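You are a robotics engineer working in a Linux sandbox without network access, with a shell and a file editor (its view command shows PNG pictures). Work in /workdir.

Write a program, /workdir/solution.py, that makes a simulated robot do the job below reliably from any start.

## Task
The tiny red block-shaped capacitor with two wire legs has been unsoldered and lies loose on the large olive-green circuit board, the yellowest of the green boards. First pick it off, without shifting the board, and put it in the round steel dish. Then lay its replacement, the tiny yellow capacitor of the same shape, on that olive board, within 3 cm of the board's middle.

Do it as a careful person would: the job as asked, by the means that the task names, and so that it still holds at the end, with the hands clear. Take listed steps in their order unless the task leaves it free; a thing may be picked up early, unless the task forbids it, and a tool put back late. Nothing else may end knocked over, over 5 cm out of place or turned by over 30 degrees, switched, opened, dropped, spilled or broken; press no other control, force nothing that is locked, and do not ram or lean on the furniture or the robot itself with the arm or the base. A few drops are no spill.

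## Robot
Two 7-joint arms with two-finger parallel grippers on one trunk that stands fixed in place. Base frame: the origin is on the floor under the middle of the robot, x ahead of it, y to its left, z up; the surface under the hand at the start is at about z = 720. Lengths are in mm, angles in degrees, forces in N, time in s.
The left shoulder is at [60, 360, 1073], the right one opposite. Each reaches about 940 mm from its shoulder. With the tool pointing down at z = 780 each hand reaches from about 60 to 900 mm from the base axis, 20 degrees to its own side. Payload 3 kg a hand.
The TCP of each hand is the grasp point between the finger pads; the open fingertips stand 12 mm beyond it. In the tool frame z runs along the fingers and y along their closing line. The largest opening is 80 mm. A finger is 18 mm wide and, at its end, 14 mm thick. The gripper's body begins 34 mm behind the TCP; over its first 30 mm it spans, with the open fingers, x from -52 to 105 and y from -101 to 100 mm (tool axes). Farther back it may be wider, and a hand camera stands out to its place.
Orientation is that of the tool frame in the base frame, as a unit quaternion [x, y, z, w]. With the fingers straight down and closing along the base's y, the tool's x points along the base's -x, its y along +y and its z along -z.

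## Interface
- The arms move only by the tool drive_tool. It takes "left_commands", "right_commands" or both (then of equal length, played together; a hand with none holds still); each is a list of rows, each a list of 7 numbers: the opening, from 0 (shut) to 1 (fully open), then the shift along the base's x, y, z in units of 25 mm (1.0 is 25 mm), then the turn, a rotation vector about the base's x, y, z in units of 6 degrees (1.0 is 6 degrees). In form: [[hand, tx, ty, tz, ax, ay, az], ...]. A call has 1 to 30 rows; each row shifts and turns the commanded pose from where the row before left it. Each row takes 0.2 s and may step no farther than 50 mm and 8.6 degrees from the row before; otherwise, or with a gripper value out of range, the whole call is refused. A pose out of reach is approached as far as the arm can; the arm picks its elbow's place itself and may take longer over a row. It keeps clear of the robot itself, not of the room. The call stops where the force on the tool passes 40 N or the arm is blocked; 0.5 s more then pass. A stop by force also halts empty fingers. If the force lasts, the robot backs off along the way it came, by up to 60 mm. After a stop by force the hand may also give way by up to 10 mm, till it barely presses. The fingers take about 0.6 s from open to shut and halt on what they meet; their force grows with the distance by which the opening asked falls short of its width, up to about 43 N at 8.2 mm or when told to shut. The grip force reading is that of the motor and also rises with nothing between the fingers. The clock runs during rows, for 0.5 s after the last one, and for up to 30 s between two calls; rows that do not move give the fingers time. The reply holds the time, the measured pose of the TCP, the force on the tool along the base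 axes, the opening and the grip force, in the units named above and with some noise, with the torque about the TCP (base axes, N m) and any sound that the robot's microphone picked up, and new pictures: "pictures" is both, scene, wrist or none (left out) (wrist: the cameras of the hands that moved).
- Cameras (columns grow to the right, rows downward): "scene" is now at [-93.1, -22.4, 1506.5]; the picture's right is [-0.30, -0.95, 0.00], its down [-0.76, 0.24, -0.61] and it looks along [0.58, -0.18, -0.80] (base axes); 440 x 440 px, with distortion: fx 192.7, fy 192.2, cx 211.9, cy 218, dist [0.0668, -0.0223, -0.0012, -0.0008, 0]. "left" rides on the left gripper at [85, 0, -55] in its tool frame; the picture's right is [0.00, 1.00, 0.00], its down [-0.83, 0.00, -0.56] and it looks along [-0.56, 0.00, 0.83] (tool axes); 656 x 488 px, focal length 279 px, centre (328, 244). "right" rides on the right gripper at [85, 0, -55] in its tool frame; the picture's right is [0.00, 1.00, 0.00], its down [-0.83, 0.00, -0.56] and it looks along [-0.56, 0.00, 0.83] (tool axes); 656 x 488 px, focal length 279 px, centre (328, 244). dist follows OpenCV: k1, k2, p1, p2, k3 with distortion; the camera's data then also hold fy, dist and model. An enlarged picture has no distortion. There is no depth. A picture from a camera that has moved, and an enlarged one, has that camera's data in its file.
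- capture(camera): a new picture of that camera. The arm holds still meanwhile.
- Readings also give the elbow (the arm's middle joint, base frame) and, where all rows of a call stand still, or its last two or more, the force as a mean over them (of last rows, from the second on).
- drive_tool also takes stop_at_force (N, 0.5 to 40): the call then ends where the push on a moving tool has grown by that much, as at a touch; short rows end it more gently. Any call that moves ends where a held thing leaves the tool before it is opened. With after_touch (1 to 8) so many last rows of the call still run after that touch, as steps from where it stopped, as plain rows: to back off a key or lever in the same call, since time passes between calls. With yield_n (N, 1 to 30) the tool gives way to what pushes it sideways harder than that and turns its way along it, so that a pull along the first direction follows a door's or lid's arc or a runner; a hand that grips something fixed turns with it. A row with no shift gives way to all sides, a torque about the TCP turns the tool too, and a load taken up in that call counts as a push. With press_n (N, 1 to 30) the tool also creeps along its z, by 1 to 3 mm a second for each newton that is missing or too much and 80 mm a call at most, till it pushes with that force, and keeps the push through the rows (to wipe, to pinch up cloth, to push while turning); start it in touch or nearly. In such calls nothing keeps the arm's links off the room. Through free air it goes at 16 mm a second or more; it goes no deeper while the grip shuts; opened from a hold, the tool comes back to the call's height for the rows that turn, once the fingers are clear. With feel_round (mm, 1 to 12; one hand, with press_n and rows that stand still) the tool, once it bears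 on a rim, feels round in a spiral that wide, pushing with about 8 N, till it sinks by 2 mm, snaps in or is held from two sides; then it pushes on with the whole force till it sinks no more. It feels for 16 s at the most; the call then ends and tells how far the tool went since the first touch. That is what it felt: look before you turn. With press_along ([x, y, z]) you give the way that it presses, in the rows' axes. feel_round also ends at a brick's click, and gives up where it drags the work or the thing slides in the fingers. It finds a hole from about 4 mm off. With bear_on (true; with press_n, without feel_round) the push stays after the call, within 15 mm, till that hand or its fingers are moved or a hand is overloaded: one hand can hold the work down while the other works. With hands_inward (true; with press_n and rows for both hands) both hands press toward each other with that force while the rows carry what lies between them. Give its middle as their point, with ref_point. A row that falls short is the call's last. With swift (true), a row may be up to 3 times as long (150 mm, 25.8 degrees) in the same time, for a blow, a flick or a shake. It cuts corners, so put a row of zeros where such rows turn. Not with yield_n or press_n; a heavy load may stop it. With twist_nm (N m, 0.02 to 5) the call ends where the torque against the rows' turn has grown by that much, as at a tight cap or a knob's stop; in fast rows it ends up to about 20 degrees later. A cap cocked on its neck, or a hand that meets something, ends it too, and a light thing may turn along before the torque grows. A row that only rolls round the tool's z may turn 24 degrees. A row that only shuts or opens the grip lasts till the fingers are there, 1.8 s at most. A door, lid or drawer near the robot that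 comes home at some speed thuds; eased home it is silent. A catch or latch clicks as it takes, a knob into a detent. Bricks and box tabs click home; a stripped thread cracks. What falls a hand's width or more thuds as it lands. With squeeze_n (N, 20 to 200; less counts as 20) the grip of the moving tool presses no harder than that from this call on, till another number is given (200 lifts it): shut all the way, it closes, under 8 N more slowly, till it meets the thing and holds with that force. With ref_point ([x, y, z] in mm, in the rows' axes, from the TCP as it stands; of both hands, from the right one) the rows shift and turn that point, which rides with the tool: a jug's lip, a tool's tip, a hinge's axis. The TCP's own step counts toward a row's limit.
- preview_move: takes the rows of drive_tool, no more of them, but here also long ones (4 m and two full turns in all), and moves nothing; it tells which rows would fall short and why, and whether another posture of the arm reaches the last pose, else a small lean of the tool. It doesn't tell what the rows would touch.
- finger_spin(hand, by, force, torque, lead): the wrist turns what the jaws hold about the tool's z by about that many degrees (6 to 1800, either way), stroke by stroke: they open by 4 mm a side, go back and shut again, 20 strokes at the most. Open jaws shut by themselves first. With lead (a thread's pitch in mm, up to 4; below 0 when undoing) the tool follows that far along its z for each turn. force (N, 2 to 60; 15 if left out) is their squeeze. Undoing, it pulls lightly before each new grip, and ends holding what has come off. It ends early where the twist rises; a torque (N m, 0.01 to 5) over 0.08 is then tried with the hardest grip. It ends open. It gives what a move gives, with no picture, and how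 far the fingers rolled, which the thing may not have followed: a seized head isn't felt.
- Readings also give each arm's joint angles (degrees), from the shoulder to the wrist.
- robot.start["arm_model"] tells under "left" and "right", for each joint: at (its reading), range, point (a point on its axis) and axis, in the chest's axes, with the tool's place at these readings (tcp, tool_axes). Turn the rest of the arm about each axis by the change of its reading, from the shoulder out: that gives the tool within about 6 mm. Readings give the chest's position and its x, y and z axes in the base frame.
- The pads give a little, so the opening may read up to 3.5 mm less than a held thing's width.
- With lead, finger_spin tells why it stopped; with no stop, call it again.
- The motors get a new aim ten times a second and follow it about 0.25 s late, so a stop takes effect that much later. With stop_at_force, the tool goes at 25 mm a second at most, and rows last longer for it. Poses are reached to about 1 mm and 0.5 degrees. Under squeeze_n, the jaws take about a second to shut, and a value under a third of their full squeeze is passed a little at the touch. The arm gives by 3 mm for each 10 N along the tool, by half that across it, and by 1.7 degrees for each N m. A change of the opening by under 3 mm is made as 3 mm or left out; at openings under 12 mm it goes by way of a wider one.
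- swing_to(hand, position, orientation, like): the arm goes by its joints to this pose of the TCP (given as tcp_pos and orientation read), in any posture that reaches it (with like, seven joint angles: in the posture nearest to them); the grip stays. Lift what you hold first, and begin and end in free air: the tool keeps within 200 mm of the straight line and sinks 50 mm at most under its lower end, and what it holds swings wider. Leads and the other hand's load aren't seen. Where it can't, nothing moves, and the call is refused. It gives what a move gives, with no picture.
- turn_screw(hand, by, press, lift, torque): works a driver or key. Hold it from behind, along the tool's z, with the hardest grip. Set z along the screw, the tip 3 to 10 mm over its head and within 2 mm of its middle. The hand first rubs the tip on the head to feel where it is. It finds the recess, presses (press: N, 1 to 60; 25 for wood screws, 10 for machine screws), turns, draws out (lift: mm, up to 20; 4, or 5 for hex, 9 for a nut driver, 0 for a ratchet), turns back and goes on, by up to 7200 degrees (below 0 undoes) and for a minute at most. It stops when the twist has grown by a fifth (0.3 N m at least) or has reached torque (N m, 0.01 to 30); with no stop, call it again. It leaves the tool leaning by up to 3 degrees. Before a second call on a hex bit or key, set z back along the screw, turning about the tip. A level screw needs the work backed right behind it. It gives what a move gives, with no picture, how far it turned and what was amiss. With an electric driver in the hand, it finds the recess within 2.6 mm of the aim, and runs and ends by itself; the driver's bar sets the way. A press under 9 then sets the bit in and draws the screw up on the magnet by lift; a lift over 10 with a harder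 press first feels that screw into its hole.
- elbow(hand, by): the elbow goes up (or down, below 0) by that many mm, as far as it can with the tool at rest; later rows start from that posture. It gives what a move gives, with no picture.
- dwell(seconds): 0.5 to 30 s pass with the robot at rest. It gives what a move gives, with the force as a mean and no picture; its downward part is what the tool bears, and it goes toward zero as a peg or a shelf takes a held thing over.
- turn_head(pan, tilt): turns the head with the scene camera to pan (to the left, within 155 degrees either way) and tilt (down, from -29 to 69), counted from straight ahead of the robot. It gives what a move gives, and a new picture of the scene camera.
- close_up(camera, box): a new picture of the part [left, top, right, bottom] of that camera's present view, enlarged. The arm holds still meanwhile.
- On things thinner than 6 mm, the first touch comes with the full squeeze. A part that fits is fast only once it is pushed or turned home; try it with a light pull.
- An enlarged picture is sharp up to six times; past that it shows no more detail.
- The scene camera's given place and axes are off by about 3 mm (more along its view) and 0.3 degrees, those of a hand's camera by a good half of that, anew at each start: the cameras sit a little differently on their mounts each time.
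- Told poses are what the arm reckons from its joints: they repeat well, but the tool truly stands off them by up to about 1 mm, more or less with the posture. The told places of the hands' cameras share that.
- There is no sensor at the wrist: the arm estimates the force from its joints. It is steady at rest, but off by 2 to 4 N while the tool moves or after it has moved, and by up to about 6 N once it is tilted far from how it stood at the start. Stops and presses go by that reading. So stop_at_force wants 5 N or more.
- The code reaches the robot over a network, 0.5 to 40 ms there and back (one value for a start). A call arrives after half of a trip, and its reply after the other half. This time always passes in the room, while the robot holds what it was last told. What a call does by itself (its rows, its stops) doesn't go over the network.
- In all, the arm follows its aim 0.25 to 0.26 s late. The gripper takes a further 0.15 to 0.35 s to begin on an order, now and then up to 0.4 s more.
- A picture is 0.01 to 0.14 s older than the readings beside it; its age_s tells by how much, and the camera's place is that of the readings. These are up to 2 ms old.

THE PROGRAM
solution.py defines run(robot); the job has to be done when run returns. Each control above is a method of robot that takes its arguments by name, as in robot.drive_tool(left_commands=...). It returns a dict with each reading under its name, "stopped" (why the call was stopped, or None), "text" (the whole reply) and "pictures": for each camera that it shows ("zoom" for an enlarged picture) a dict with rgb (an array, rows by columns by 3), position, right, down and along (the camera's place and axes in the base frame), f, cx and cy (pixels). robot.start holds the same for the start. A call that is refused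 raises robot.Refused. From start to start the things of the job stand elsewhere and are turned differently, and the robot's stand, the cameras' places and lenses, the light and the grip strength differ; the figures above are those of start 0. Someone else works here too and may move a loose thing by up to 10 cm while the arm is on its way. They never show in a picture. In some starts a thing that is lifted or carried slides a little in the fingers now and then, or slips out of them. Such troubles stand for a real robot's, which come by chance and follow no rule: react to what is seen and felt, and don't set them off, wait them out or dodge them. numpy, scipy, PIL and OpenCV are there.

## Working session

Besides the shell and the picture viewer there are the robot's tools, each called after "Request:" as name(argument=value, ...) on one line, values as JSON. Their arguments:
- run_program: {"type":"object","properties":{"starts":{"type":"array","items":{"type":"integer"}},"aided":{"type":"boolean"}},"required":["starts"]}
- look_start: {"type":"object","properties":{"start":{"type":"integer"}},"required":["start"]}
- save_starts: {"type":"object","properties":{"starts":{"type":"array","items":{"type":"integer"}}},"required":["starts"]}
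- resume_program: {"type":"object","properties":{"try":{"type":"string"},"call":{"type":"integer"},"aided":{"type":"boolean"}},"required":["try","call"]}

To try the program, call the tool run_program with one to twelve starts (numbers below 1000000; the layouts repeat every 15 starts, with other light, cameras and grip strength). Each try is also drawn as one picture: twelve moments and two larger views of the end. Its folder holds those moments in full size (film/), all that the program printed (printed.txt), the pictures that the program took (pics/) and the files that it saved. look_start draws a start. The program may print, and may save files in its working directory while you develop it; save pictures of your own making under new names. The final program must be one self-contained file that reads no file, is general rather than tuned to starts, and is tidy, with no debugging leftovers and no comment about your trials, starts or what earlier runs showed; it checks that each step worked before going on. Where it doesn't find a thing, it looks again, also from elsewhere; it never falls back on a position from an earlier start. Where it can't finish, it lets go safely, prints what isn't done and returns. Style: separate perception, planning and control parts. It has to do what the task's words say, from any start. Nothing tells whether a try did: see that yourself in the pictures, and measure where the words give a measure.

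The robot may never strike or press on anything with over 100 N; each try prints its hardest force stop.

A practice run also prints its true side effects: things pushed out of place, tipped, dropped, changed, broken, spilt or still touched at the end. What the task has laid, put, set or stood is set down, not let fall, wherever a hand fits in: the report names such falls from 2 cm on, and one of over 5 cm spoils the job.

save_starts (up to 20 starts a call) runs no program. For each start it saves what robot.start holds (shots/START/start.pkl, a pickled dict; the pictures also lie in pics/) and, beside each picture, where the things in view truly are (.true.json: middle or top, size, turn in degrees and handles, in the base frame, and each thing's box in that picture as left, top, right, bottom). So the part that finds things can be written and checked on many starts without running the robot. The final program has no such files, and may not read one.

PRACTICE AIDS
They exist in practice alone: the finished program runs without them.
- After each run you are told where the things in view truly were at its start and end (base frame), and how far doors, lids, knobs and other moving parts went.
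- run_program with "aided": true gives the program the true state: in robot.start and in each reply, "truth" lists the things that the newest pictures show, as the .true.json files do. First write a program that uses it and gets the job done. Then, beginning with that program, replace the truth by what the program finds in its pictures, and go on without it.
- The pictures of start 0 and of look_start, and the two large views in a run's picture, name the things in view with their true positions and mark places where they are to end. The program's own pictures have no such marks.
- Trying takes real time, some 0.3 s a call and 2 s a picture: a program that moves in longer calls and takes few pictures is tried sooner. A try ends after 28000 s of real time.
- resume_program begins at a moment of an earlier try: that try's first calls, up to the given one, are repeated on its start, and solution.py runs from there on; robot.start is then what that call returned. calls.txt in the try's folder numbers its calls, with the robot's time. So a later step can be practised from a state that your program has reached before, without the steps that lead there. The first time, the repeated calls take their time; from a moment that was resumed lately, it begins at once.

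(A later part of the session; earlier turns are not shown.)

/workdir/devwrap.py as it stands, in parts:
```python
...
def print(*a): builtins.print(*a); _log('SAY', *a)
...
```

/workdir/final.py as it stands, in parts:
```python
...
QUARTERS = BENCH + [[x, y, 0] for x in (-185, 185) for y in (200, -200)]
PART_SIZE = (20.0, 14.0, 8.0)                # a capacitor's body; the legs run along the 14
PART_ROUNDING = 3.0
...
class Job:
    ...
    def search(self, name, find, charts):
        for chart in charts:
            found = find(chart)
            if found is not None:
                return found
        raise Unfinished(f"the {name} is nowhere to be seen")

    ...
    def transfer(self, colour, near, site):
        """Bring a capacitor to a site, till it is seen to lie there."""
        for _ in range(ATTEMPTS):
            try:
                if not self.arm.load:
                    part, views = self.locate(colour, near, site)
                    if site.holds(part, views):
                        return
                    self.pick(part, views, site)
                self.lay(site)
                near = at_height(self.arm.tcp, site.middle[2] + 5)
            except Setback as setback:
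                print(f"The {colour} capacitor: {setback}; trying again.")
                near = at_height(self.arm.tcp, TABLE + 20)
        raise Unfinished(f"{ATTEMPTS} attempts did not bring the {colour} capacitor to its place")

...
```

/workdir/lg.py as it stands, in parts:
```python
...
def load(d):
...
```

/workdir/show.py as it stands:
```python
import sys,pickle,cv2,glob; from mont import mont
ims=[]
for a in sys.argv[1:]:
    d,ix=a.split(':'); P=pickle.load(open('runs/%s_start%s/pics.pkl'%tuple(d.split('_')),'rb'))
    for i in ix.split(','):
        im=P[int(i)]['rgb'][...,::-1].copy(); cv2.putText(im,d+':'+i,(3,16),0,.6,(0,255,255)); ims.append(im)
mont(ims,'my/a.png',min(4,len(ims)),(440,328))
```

```bash
cd /workdir && f(){ cut -c1-190 | sed 's/ F \[[^]]*\]//; s/ [0-9.]*s\]$/]/; s/ (20.0, 14.0, 8.0)//; s/ via \[\]//; s/; trying again.//'; }; grep -E "fit_part|plan_grip|SAY|lower_to|!!" runs/011_start0/log.txt | sed -n 7,32p | f; echo; grep -B2 "arm did not" runs/011_start2/log.txt | grep -v "^--\|SAY" | f;  grep -E "fit_part|SAY|lower_to" runs/011_start2/log.txt | sed -n 5,100p | f | cut -c1-130
```

```text
61.1 lower_to 11.0 [#21]
62.2 SAY The red capacitor: set down for practice at [690.9  21.2 724.5]
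69.7 fit_part red [689.9  21.4 723.6] yaw 170 tilt 1 foot 719.4 margin 0.47 res 0.05 ERR [-0.4  0.4 -0.4] [#26]
69.7 plan_grip left 2 [689.9  21.4 732.9] -100 0 [#26]
69.7 plan_grip right 2 [689.9  21.4 732.9] 80 0 [#26]
75.8 fit_part red [690.4  22.1 724.9] yaw 169 tilt 3 foot 720.6 margin 0.35 res 0.07 ERR [0.1 1.  0.9] [#30]
80.9   !! ['stopped in row 16 (left hand): the force on the tool changed by as much as was asked; the commanded pose now l']
81.8 lower_to 17.3 [#30]
81.8 SAY The red capacitor: the fingers met something on the way down
89.7 fit_part red [689.6  21.4 724. ] yaw 171 tilt 0 foot 719.9 margin 0.46 res 0.05 ERR [-0.7  0.3 -0. ] [#35]
89.7 plan_grip left 46 [689.8  21.3 735.3] -9 15 [#35]
89.7 plan_grip right 2 [689.6  21.4 733.4] 81 0 [#35]
101.4 fit_part red [690.1  21.2 724.3] yaw -9 tilt 1 foot 720.1 margin 0.54 res 0.04 ERR [-0.2  0.2  0.3] [#39]
106.7   !! ['stopped in row 16 (right hand): the force on the tool changed by as much as was asked; the commanded pose now ']
107.7 lower_to 17.6 [#39]
107.7 SAY The red capacitor: the fingers met something on the way down
121.6 fit_part red [689.5  21.2 724.2] yaw 170 tilt 0 foot 720.2 margin 0.43 res 0.05 ERR [-0.8  0.2  0.2] [#44]
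121.6 plan_grip left 46 [689.7  21.2 735.6] -10 15 [#44]
121.6 plan_grip right 47 [689.7  21.2 735.6] -10 15 [#44]
126.1 fit_part red [689.5  21.3 724.9] yaw -9 tilt 2 foot 720.7 margin 0.38 res 0.05 ERR [-0.8  0.3  0.9] [#48]
133.3 lower_to 0.5 [#48]
150.4 lower_to 0.1 [#50]
159.8 fit_part red [ 319.2 -323.8  738.4] yaw 36 tilt 7 foot 733.6 margin 0.07 res 0.09 ERR [-0.5  0.9  0.4] [#55]
174.0 fit_part yellow [281.2  78.8 724.6] yaw 105 tilt 1 foot 720.5 margin 0.69 res 0.04 ERR [-0.9  0.8  0.6] [#64]
174.0 plan_grip left 4 [281.2  78.8 734. ] 15 0 [#64]
174.0 plan_grip right 3 [281.2  78.8 734. ] 15 0 [#64]

120.3   !! ['right hand out of reach, approached as far as the arm can: row 1 (row 1: the arm is stretched; short by 12.0 m']
120.3 glide right [789.8 156.7 930. ] -48 0 err [-81.4 -51.2  -8.7] w 80.2 j [37 71 -5 26  6 85 33] d 809 [#52]
242.6   !! ['right hand out of reach, approached as far as the arm can: row 1 (row 1: joint 1 at its end (1 is at the shoul']
242.6 glide right [ 767.1 -203.4  880. ] 9 21 err [  3.6 -48.8   1. ] w 80.2 j [164 -86 -92  41 -81 111  16] d 717 [#112]
275.7   !! ['right hand out of reach, approached as far as the arm can: row 1 (row 1: joint 1 at its end (1 is at the shoul']
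275.7 glide right [666.1 194.2 888.9] 220 7 err [   5.1 -185.2    1.4] w 80.2 j [164 -87 -90  81 -92  93 -59] d 709 [#130]
358.6   !! ['right hand out of reach, approached as far as the arm can: row 1 (row 1: the arm is stretched; short by 18.0 m']
358.6 glide right [797.2 153.5 928.9] -33 7 err [ -81.7 -100.3   -7.3] w 80.2 j [ 35  70 -13  28  15  91  16] d 823 [#161]
448.9   !! ['right hand out of reach, approached as far as the arm can: row 1 (row 1: the arm is stretched; short by 24.0 m']
448.9 glide right [797.2 153.5 928.9] -33 7 err [-106.3  -98.5  -14.4] w 80.2 j [34 69 -9 30 14 95 23] d 823 [#192]
56.9 SAY The red capacitor: set down for practice at [426.  -19.  722.5]
63.3 fit_part red None near [423.4 -18.9 740. ] res 0.72 margin 1.85 [#26]
74.7 fit_part red None near [636.1 237.9 740. ] res 0.36 margin 3.63 [#35]
78.5 fit_part red None near [704.9 176.4 740. ] res 0.95 margin 4.39 [#39]
98.4 fit_part red None near [711.9 182.6 740. ] res 0.48 margin 5.68 [#48]
111.3 fit_part red None near [712.7 186.1 740. ] res 0.45 margin 5.62 [#52]
120.3 SAY The red capacitor: the arm did not get where it was sent
133.4 fit_part red None near [710.9 183.5 740. ] res 0.52 margin 5.65 [#57]
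137.3 fit_part red None near [710.7 183.6 740. ] res 0.60 margin 5.32 [#61]
151.5 fit_part red None near [712.9 185.2 740. ] res 0.61 margin 4.99 [#70]
162.6 fit_part red None near [713.4 186.2 740. ] res 0.55 margin 5.14 [#74]
182.8 fit_part red None near [ 629.  -378.5  740. ] res 0.42 margin 4.08 [#81]
196.8 fit_part red None near [715.7 190.1 740. ] res 0.61 margin 4.98 [#87]
203.3 fit_part red None near [842.7 -34.5 740. ] res 3.17 margin 19.23 [#91]
213.4 fit_part red None near [715.4 189.1 740. ] res 0.57 margin 5.09 [#96]
217.8 fit_part red None near [561.6  33.6 740. ] res 1.86 margin 9.84 [#100]
230.8 fit_part red None near [ 524.3 -256.2  740. ] res 0.17 margin -4.08 [#105]
235.6 fit_part red None near [ 840.  -270.4  740. ] res 2.81 margin 5.74 [#109]
242.6 SAY The red capacitor: the arm did not get where it was sent
251.1 fit_part red None near [ 631.2 -373.2  740. ] res 0.52 margin 11.52 [#117]
257.0 fit_part red None near [ 526.2 -255.2  740. ] res 0.15 margin -3.86 [#121]
267.3 fit_part red None near [ 629.7 -375.1  740. ] res 0.45 margin 11.57 [#130]
275.7 SAY The red capacitor: the arm did not get where it was sent
292.4 fit_part red None near [712.1 184.5 740. ] res 0.52 margin 5.61 [#135]
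307.6 fit_part red None near [713.3 185.6 740. ] res 0.55 margin 6.20 [#144]
313.4 fit_part red None near [ 625.7 -380.6  740. ] res 0.38 margin 4.21 [#148]
337.6 fit_part red None near [713.9 186.9 740. ] res 0.55 margin 5.22 [#157]
350.9 fit_part red None near [843.5 -35.2 740. ] res 2.17 margin 20.41 [#161]
358.6 SAY The red capacitor: the arm did not get where it was sent
378.3 fit_part red None near [711.1 184.6 740. ] res 0.59 margin 5.24 [#171]
394.7 fit_part red None near [712.2 184.7 740. ] res 0.51 margin 5.58 [#175]
416.2 fit_part red None near [ 627.4 -377.9  740. ] res 0.42 margin 4.02 [#182]
438.1 fit_part red None near [712.7 185.  740. ] res 0.62 margin 5.27 [#188]
442.4 fit_part red None near [842.3 -34.5 740. ] res 2.98 margin 19.71 [#192]
448.9 SAY The red capacitor: the arm did not get where it was sent
458.7 fit_part red [425.1 -20.9 723.5] yaw 79 tilt 1 foot 719.3 margin 0.74 res 0.08 ERR [ 0.2 -0.1 -0.5] [#197]
463.1 SAY The red capacitor: it is not where it was seen
470.9 fit_part red [425.4 -21.  723.9] yaw 79 tilt 1 foot 719.8 margin 0.75 res 0.04 ERR [ 0.5 -0.2 -0.1] [#204]
484.6 fit_part red [425.2 -20.7 723.5] yaw 78 tilt 1 foot 719.4 margin 0.72 res 0.04 ERR [ 0.3  0.  -0.5] [#208]
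491.8 lower_to 0.3 [#208]
508.5 lower_to 0.2 [#210]
516.6 fit_part red [352.6   7.  737.9] yaw 113 tilt 0 foot 733.8 margin 0.31 res 0.05 ERR [ 0.3 -0.4 -0.1] [#215]
528.2 fit_part yellow [292.3 178.5 723.9] yaw 72 tilt 0 foot 719.9 margin 0.76 res 0.05 ERR [ 0.5 -0.2 -0.1] [#224]
532.9 fit_part yellow [292.5 178.7 723.6] yaw 72 tilt 1 foot 719.6 margin 0.79 res 0.04 ERR [ 0.7 -0.1 -0.4] [#228]
540.5 lower_to 0.3 [#228]
553.6 lower_to 26.6 [#228]
554.7 SAY The yellow capacitor: set down for practice at [703.8 169.4 724.5]
566.0 fit_part yellow [682.4 140.2 726.4] yaw 149 tilt 1 foot 722.3 margin 0.41 res 0.20 ERR [ 0.4 -0.4  2.4] [#233]
578.8 fit_part yellow None near [682.4 140.2 726.4] res 0.91 margin -1.05 [#237]
578.8 SAY The yellow capacitor: it is not where it was seen
593.2 fit_part yellow [682.5 140.5 725. ] yaw -31 tilt 1 foot 720.8 margin 0.46 res 0.22 ERR [ 0.5 -0.   1. ] [#242]
599.7 fit_part yellow [682.1 140.9 724.7] yaw 150 tilt 1 foot 720.5 margin 0.59 res 0.04 ERR [0.2 0.3 0.7] [#246]
603.9 lower_to 36.3 [#246]
603.9 SAY The yellow capacitor: the fingers met something on the way down
611.6 fit_part yellow [682.3 140.2 726.1] yaw -31 tilt 1 foot 722.0 margin 0.41 res 0.24 ERR [ 0.4 -0.4  2.1] [#251]
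620.9 fit_part yellow [682.1 140.4 724.3] yaw 149 tilt 1 foot 720.2 margin 0.61 res 0.04 ERR [ 0.1 -0.2  0.3] [#255]
625.4 lower_to 34.9 [#255]
625.4 SAY The yellow capacitor: the fingers met something on the way down
636.2 fit_part yellow [682.5 140.5 724.6] yaw -32 tilt 1 foot 720.4 margin 0.49 res 0.22 ERR [ 0.6 -0.   0.6] [#260]
649.4 fit_part yellow None near [682.5 140.5 724.6] res 0.97 margin -1.08 [#264]
649.4 SAY The yellow capacitor: it is not where it was seen
663.9 fit_part yellow [682.2 140.3 725.9] yaw -32 tilt 1 foot 721.8 margin 0.42 res 0.24 ERR [ 0.2 -0.2  1.9] [#269]
670.3 fit_part yellow [682.5 140.8 723.7] yaw 149 tilt 1 foot 719.6 margin 0.64 res 0.05 ERR [ 0.5  0.2 -0.3] [#273]
674.4 lower_to 36.1 [#273]
674.4 SAY The yellow capacitor: the fingers met something on the way down
682.3 fit_part yellow [682.4 140.2 726.2] yaw 148 tilt 1 foot 722.1 margin 0.41 res 0.22 ERR [ 0.5 -0.4  2.2] [#278]
697.4 fit_part yellow [682.7 141.  724.3] yaw 148 tilt 2 foot 720.0 margin 0.56 res 0.36 ERR [0.8 0.5 0.3] [#282]
702.0 lower_to 35.4 [#282]
702.0 SAY The yellow capacitor: the fingers met something on the way down
718.3 fit_part yellow [682.6 140.6 724.4] yaw 149 tilt 1 foot 720.3 margin 0.53 res 0.28 ERR [0.6 0.  0.4] [#287]
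727.7 fit_part yellow [682.1 140.3 724.5] yaw 149 tilt 0 foot 720.5 margin 0.58 res 0.04 ERR [ 0.2 -0.2  0.5] [#291]
732.0 lower_to 35.3 [#291]
732.0 SAY The yellow capacitor: the fingers met something on the way down
742.6 fit_part yellow [682.4 140.4 725.4] yaw -31 tilt 2 foot 721.3 margin 0.47 res 0.22 ERR [ 0.5 -0.1  1.4] [#296]
755.2 fit_part yellow None near [682.4 140.4 725.4] res 0.87 margin -0.93 [#300]
755.2 SAY The yellow capacitor: it is not where it was seen
755.2 SAY Not done: the yellow capacitor onto the board (9 attempts did not bring the yellow capacitor to its place).
```

```bash
cd /workdir && python show.py 011_2:23,24,26,196,197,198,199,230,231,233,235,237 011_0:23,25,29,47
```

```text
(no output)
```

View /workdir/my/a.png

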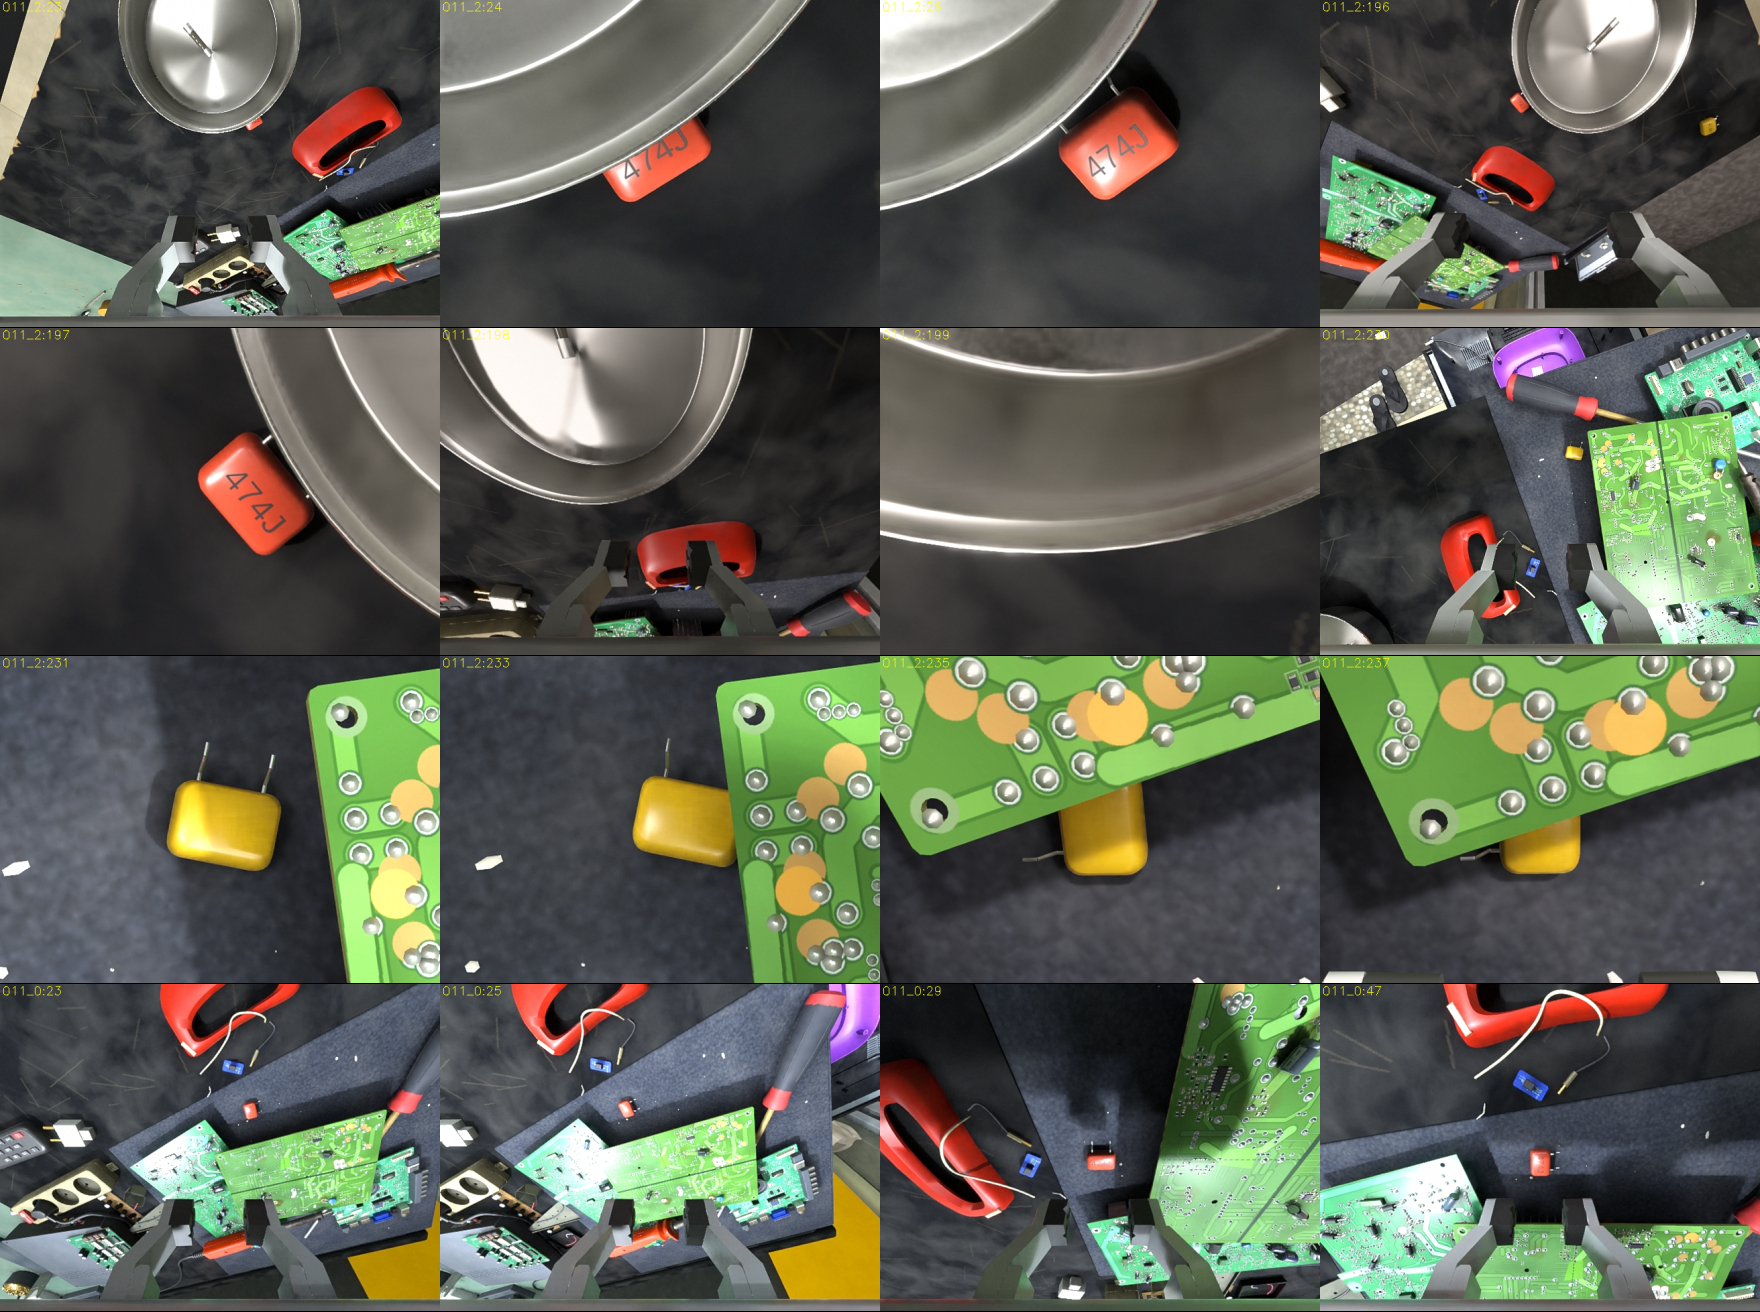

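```bash
cd /workdir && awk '$1>160 && $1<300' runs/011_start2/log.txt | grep "glide right" | cut -c1-210 | sed 's/ F \[[^]]*\]//; s/ \[#.*//; s/ via \[\]//; s/ w [0-9.]*//'
```

```text
181.4 glide right [ 686.9 -370.5  890. ] 3 0 err [ 1.   0.6 -0.5] j [ 21  29 -23 110  16  44 -13] d 540
182.8 glide right [ 683.1 -290.5  890. ] 3 0 err [-0.5  0.3  0.8] j [ 26  28 -22 110  14  45  -5] d 540
185.9 glide right [ 425.4 -251.4  930. ] -62 0 err [-0.   0.6 -0.4] j [ 40 -16 -25 158 -12  36  88] d 300
188.9 glide right [ 420. -560. 1020.] 0 0 err [ 0.8 -0.5 -1. ] j [ 30 -36 -57 146 -34  61  -3] d 359
225.7 glide right [ 799.7 -264.9  930. ] 97 0 err [ 0.6  0.1 -0.1] j [ 153  -59 -125   71  -48   73  -69] d 661
229.4 glide right [ 539.  -296.4  890. ] 12 0 err [ 0.2  0.4 -0.9] j [ 121  -17 -116  140  -26   36   14] d 396
230.8 glide right [ 522.  -218.3  890. ] 12 0 err [-0.1 -0.   0.3] j [ 131  -17 -116  140  -27   36   24] d 396
234.2 glide right [ 765.6 -255.7  890. ] 84 0 err [ 0.6 -0.1  0.1] j [ 150  -56 -126   83  -48   65  -52] d 626
235.6 glide right [ 686.  -247.6  890. ] 84 0 err [ 0.1 -0.2  0.7] j [ 139  -47 -121  105  -48   57  -46] d 549
237.3 glide right [ 720.3 -275.1  930. ] 97 0 err [ 0.1  0.7 -0.5] j [ 139  -49 -118   96  -48   65  -63] d 581
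241.0 glide right [ 780.  -282.3  880. ] 9 21 err [-2.1 -0.7  0.5] j [164 -86 -92  38 -82 112  12] d 717
241.8 glide right [ 767.1 -203.4  880. ] 9 21 err [  6.5 -61.6   0.9] j [164 -86 -92  40 -81 111  15] d 717
242.6 glide right [ 767.1 -203.4  880. ] 9 21 err [  3.6 -48.8   1. ] j [164 -86 -92  41 -81 111  16] d 717
245.9 glide right [ 755.6 -317.5  880. ] -66 21 via [[766.0, -269.0]] err [ 0.8 -0.8 -0.9] j [132 -82 -99  78 -60  82  93] d 639
249.7 glide right [ 640.2 -419.7  890. ] 28 0 err [ 0.4 -0.5  1.1] j [104 -78 -93 114 -80  82  10] d 496
251.1 glide right [ 603.2 -348.7  890. ] 28 0 err [-0.4  1.  -0.9] j [106 -77 -92 122 -80  82  19] d 456
255.6 glide right [ 487.2 -264.   890. ] -77 0 err [-0.2  0.6  1.1] j [103 -24 -95 147 -40  39 119] d 351
257.0 glide right [ 565.2 -246.4  890. ] -77 0 err [ 0.2 -0.4 -0.4] j [ 130  -26 -118  132  -35   41  114] d 431
260.7 glide right [ 420. -560. 1020.] 0 0 err [0.2 0.  0.8] j [ 46 -55 -67 143 -51  75  11] d 359
265.9 glide right [ 601.3 -387.2  890. ] -77 0 err [ 0.6  0.1 -0.3] j [ 115  -32 -118  126  -41   46  102] d 455
267.3 glide right [ 679.2 -369.   890. ] -77 0 err [-0.1 -0.1 -0.6] j [ 129  -42 -124  109  -44   53  103] d 532
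275.0 glide right [666.1 194.2 888.9] 220 7 err [   5.1 -185.1    1.4] j [164 -87 -90  81 -92  93 -58] d 709
275.7 glide right [666.1 194.2 888.9] 220 7 err [   5.1 -185.2    1.4] j [164 -87 -90  81 -92  93 -59] d 709
276.6 glide right [691.9 -25.2 890. ] 31 0 err [-19.5  32.1   0.4] j [164 -85 -92  81 -88  92 -56] d 628
279.9 glide right [691.9 -25.2 890. ] 31 0 err [-0.1 -0.5  0.1] j [160 -82 -95  80 -81  86  28] d 628
284.4 glide right [ 420. -560. 1020.] 0 0 err [-0.3 -0.2 -0.5] j [ 57 -80 -68 141 -66  95  21] d 359
```

```bash
cd /workdir && cat > jn.py <<'E'
import glob,re,sys,numpy as np
for pat in sys.argv[1:]:
  out=[]
  for d in sorted(glob.glob('runs/%s_start*'%pat)):
    J=[(np.array(re.search(r' j \[(.*?)\]',l)[1].split(),int),'1020.]' in l) for l in open(d+'/log.txt') if ' glide ' in l]
    out.append('%s:%d/%d'%(d.split('start')[1],max(abs(j[2]) for j,r in J if not r),max(abs(j[2]) for j,r in J if r)))
  print(pat,*out)
E
python jn.py 008 009 010 011; grep -h "1020.\]" runs/009_start2[3-6]/log.txt | sed 's/.*glide \([a-z]*\).* j /\1 /' | cut -c1-50
```

```text
008 0:45/54 16:20/43 17:30/22 18:32/28 19:25/29 20:20/44 21:55/54 22:22/42
009 23:22/20 24:24/42 25:32/49 26:80/132 27:27/34 28:40/55 29:49/44 30:53/52 31:32/38 32:18/34 33:24/42 34:24/26
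010 35:24/48 36:35/40 37:31/49 38:17/39 39:60/62 42:26/40 48:35/37 51:39/43
011 0:48/48 1:29/49 2:126/142 3:26/36 4:24/34 7:28/46
left [-10 -21 -19 148  -8  53 -23] d 359 [#1 0.0s]
right [-11 -21 -18 148  -8  52 -23] d 359 [#4 0.0s
right [ -8 -21 -20 147  -9  53 -22] d 359 [#28 0.0
right [-12 -21 -17 148  -7  53 -23] d 359 [#48 0.0
left [-12 -21 -17 148  -7  52 -23] d 359 [#1 0.0s]
right [-10 -21 -19 148  -8  52 -22] d 359 [#4 0.0s
left [ 14 -26 -42 147 -21  55 -13] d 359 [#28 0.0s
left [ -7 -21 -22 148 -10  53 -22] d 359 [#43 0.0s
right [-11 -21 -18 148  -8  52 -23] d 359 [#48 0.0
left [ -6 -21 -23 148 -10  53 -21] d 359 [#1 0.0s]
right [-12 -21 -17 148  -7  52 -23] d 359 [#4 0.0s
right [ 21 -30 -49 146 -26  57  -8] d 359 [#28 0.0
right [ 15 -27 -44 147 -22  55 -12] d 359 [#48 0.0
left [ -5 -22 -24 148 -11  53 -21] d 359 [#1 0.0s]
right [-12 -21 -17 148  -7  52 -23] d 359 [#4 0.0s
left [  2 -23 -30 147 -14  54 -17] d 359 [#28 0.0s
left [ 102   30 -132  147   26   57  -49] d 359 [#
```

```bash
cd /workdir && g(){ cut -c1-230 | sed 's/ F \[[^]]*\]//; s/ \[#.*//; s/ via \[\]//; s/ w [0-9.]*//; s/ err \[[^]]*\]//'; }; awk '$1>65' runs/009_start26/log.txt | grep "glide" | g; echo; awk '$1>50' runs/010_start39/log.txt | grep "glide" | g | head -12; python - <<'E'
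import pickle,glob
s=pickle.load(open(sorted(glob.glob('/workdir/shots/*/start.pkl'))[0],'rb'))
m=s['arm_model']['left']
print({k:v for k,v in m.items()} if isinstance(m,dict) else m)
E
```

```text
68.4 glide left [ 420.  560. 1020.] 0 0 j [  2 -23 -30 147 -14  54 -17] d 359
75.0 glide left [194.9 -26.4 875. ] -65 0 j [149  -4 -80 155  -9  26  12] d 321
76.4 glide left [267.5   7.2 875. ] -65 0 j [135  -3 -77 155  -7  26  -1] d 321
78.8 glide left [210.2 -44.6 830. ] -32 0 j [129  18 -53 148  36  25  11] d 345
79.9 glide left [210.2 -44.6 793.7] -32 0 j [121  25 -43 146  48  22   3] d 351
81.1 glide left [234.3  -6.6 778.7] -32 0 j [114  24 -39 149  54  19  -6] d 330
82.5 glide left [235.4  -6.8 778.9] -32 0 j [114  25 -39 149  53  19  -6] d 330
87.8 glide left [235.4  -6.8 733.6] -32 0 j [105  33 -28 144  66  16 -16] d 345
90.7 glide left [236.1  -7.  783.3] -32 -0 j [115  24 -40 149  54  19  -6] d 329
96.6 glide left [752.6 -10.4 783.3] -28 0 via [[409.0, 132.0], [581.0, 91.0]] j [ 47  75 -39  50  41  65 -13] d 702
98.7 glide left [752.9  -8.3 783. ] -28 0 j [ 46  75 -39  50  41  65 -14] d 702
100.9 glide left [752.9  -8.3 770.8] -28 0 j [ 46  76 -38  49  41  65 -13] d 703
103.9 glide left [752.9  -7.9 830. ] -28 0 j [ 48  71 -41  52  42  69 -14] d 698
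105.2 glide left [734.1 -43.2 910.2] -28 0 j [ 51  64 -42  53  38  74 -10] d 699
106.5 glide left [733.3 -42.8 910.2] -28 0 j [ 52  64 -42  54  38  74 -10] d 698
108.0 glide left [770.9  27.8 910.2] -28 0 j [ 46  64 -43  52  40  76 -16] d 698
113.4 glide left [ 420.  560. 1020.] 0 0 j [ 102   30 -132  147   26   57  -49] d 359

52.6 glide right [ 411.6 -306.5  787.4] 9 0 via [[655.0, -75.0], [557.0, -223.0]] j [ 31  12 -16 161  26   8 -19] d 279
56.2 glide right [ 391.7 -285.1  787.6] -51 0 j [ 51  13 -28 162  41   9  34] d 264
60.0 glide right [ 391.7 -285.1  757.9] -51 0 j [ 38  20 -12 158  57   5  21] d 274
61.1 glide right [ 391.7 -285.1  753.9] -51 0 j [ 37  20 -10 158  59   4  19] d 276
64.3 glide right [ 391.2 -284.9  830. ] -51 0 j [ 67  -1 -55 167  -2  14  66] d 254
67.0 glide right [ 400.  -323.9  889. ] 13 0 j [ 57 -23 -60 164 -37  34  19] d 255
68.1 glide right [ 402.6 -327.8  889. ] 12 0 j [ 57 -23 -60 164 -37  33  19] d 257
69.5 glide right [ 385.9 -249.6  889. ] 12 0 j [ 65 -20 -54 165 -32  32  30] d 257
72.7 glide right [ 420. -560. 1020.] 0 0 j [ 36 -42 -62 145 -40  65   2] d 359
78.8 glide right [479.8 -22.7 875. ] 43 0 j [ 87  24 -47 128  28  38 -24] d 451
80.3 glide right [425.2  35.7 875. ] 43 0 j [ 95  24 -47 128  28  38 -15] d 451
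83.2 glide right [456.8  54.  830. ] 6 0 j [ 92  37 -45 120  42  40  13] d 487
{'at': [19.76, 1.06, 4.76, 128.9, -0.09, 50.06, 24.58], 'range': [[-164.0, 164.0], [-99.0, 99.0], [-164.0, 164.0], [6.0, 174.0], [-164.0, 164.0], [-33.0, 179.0], [-209.0, 119.0]], 'point': [[60.0, 360.0, 0.0], [60.0, 360.0, 0.0], [65.5, 358.0, 315.9], [140.5, 323.8, 314.4], [456.4, 179.4, 131.1], [456.4, 179.4, 131.1], [536.4, 142.8, 24.1]], 'axis': [[0.0, 0.0, -1.0], [0.338, 0.9411, 0.0], [-0.0173, 0.0062, -0.9998], [0.415, 0.9098, -0.0015], [-0.6971, 0.319, 0.6421], [0.4159, 0.9094, -0.0003], [0.0003, 0.0002, 1.0]], 'slides': [False, False, False, False, False, False, False], 'tcp': [536.4, 142.7, -75.9], 'tool_axes': [[-1.0, 0.0, 0.0003], [0.0, 1.0, -0.0002], [-0.0003, -0.0002, -1.0]]}
```

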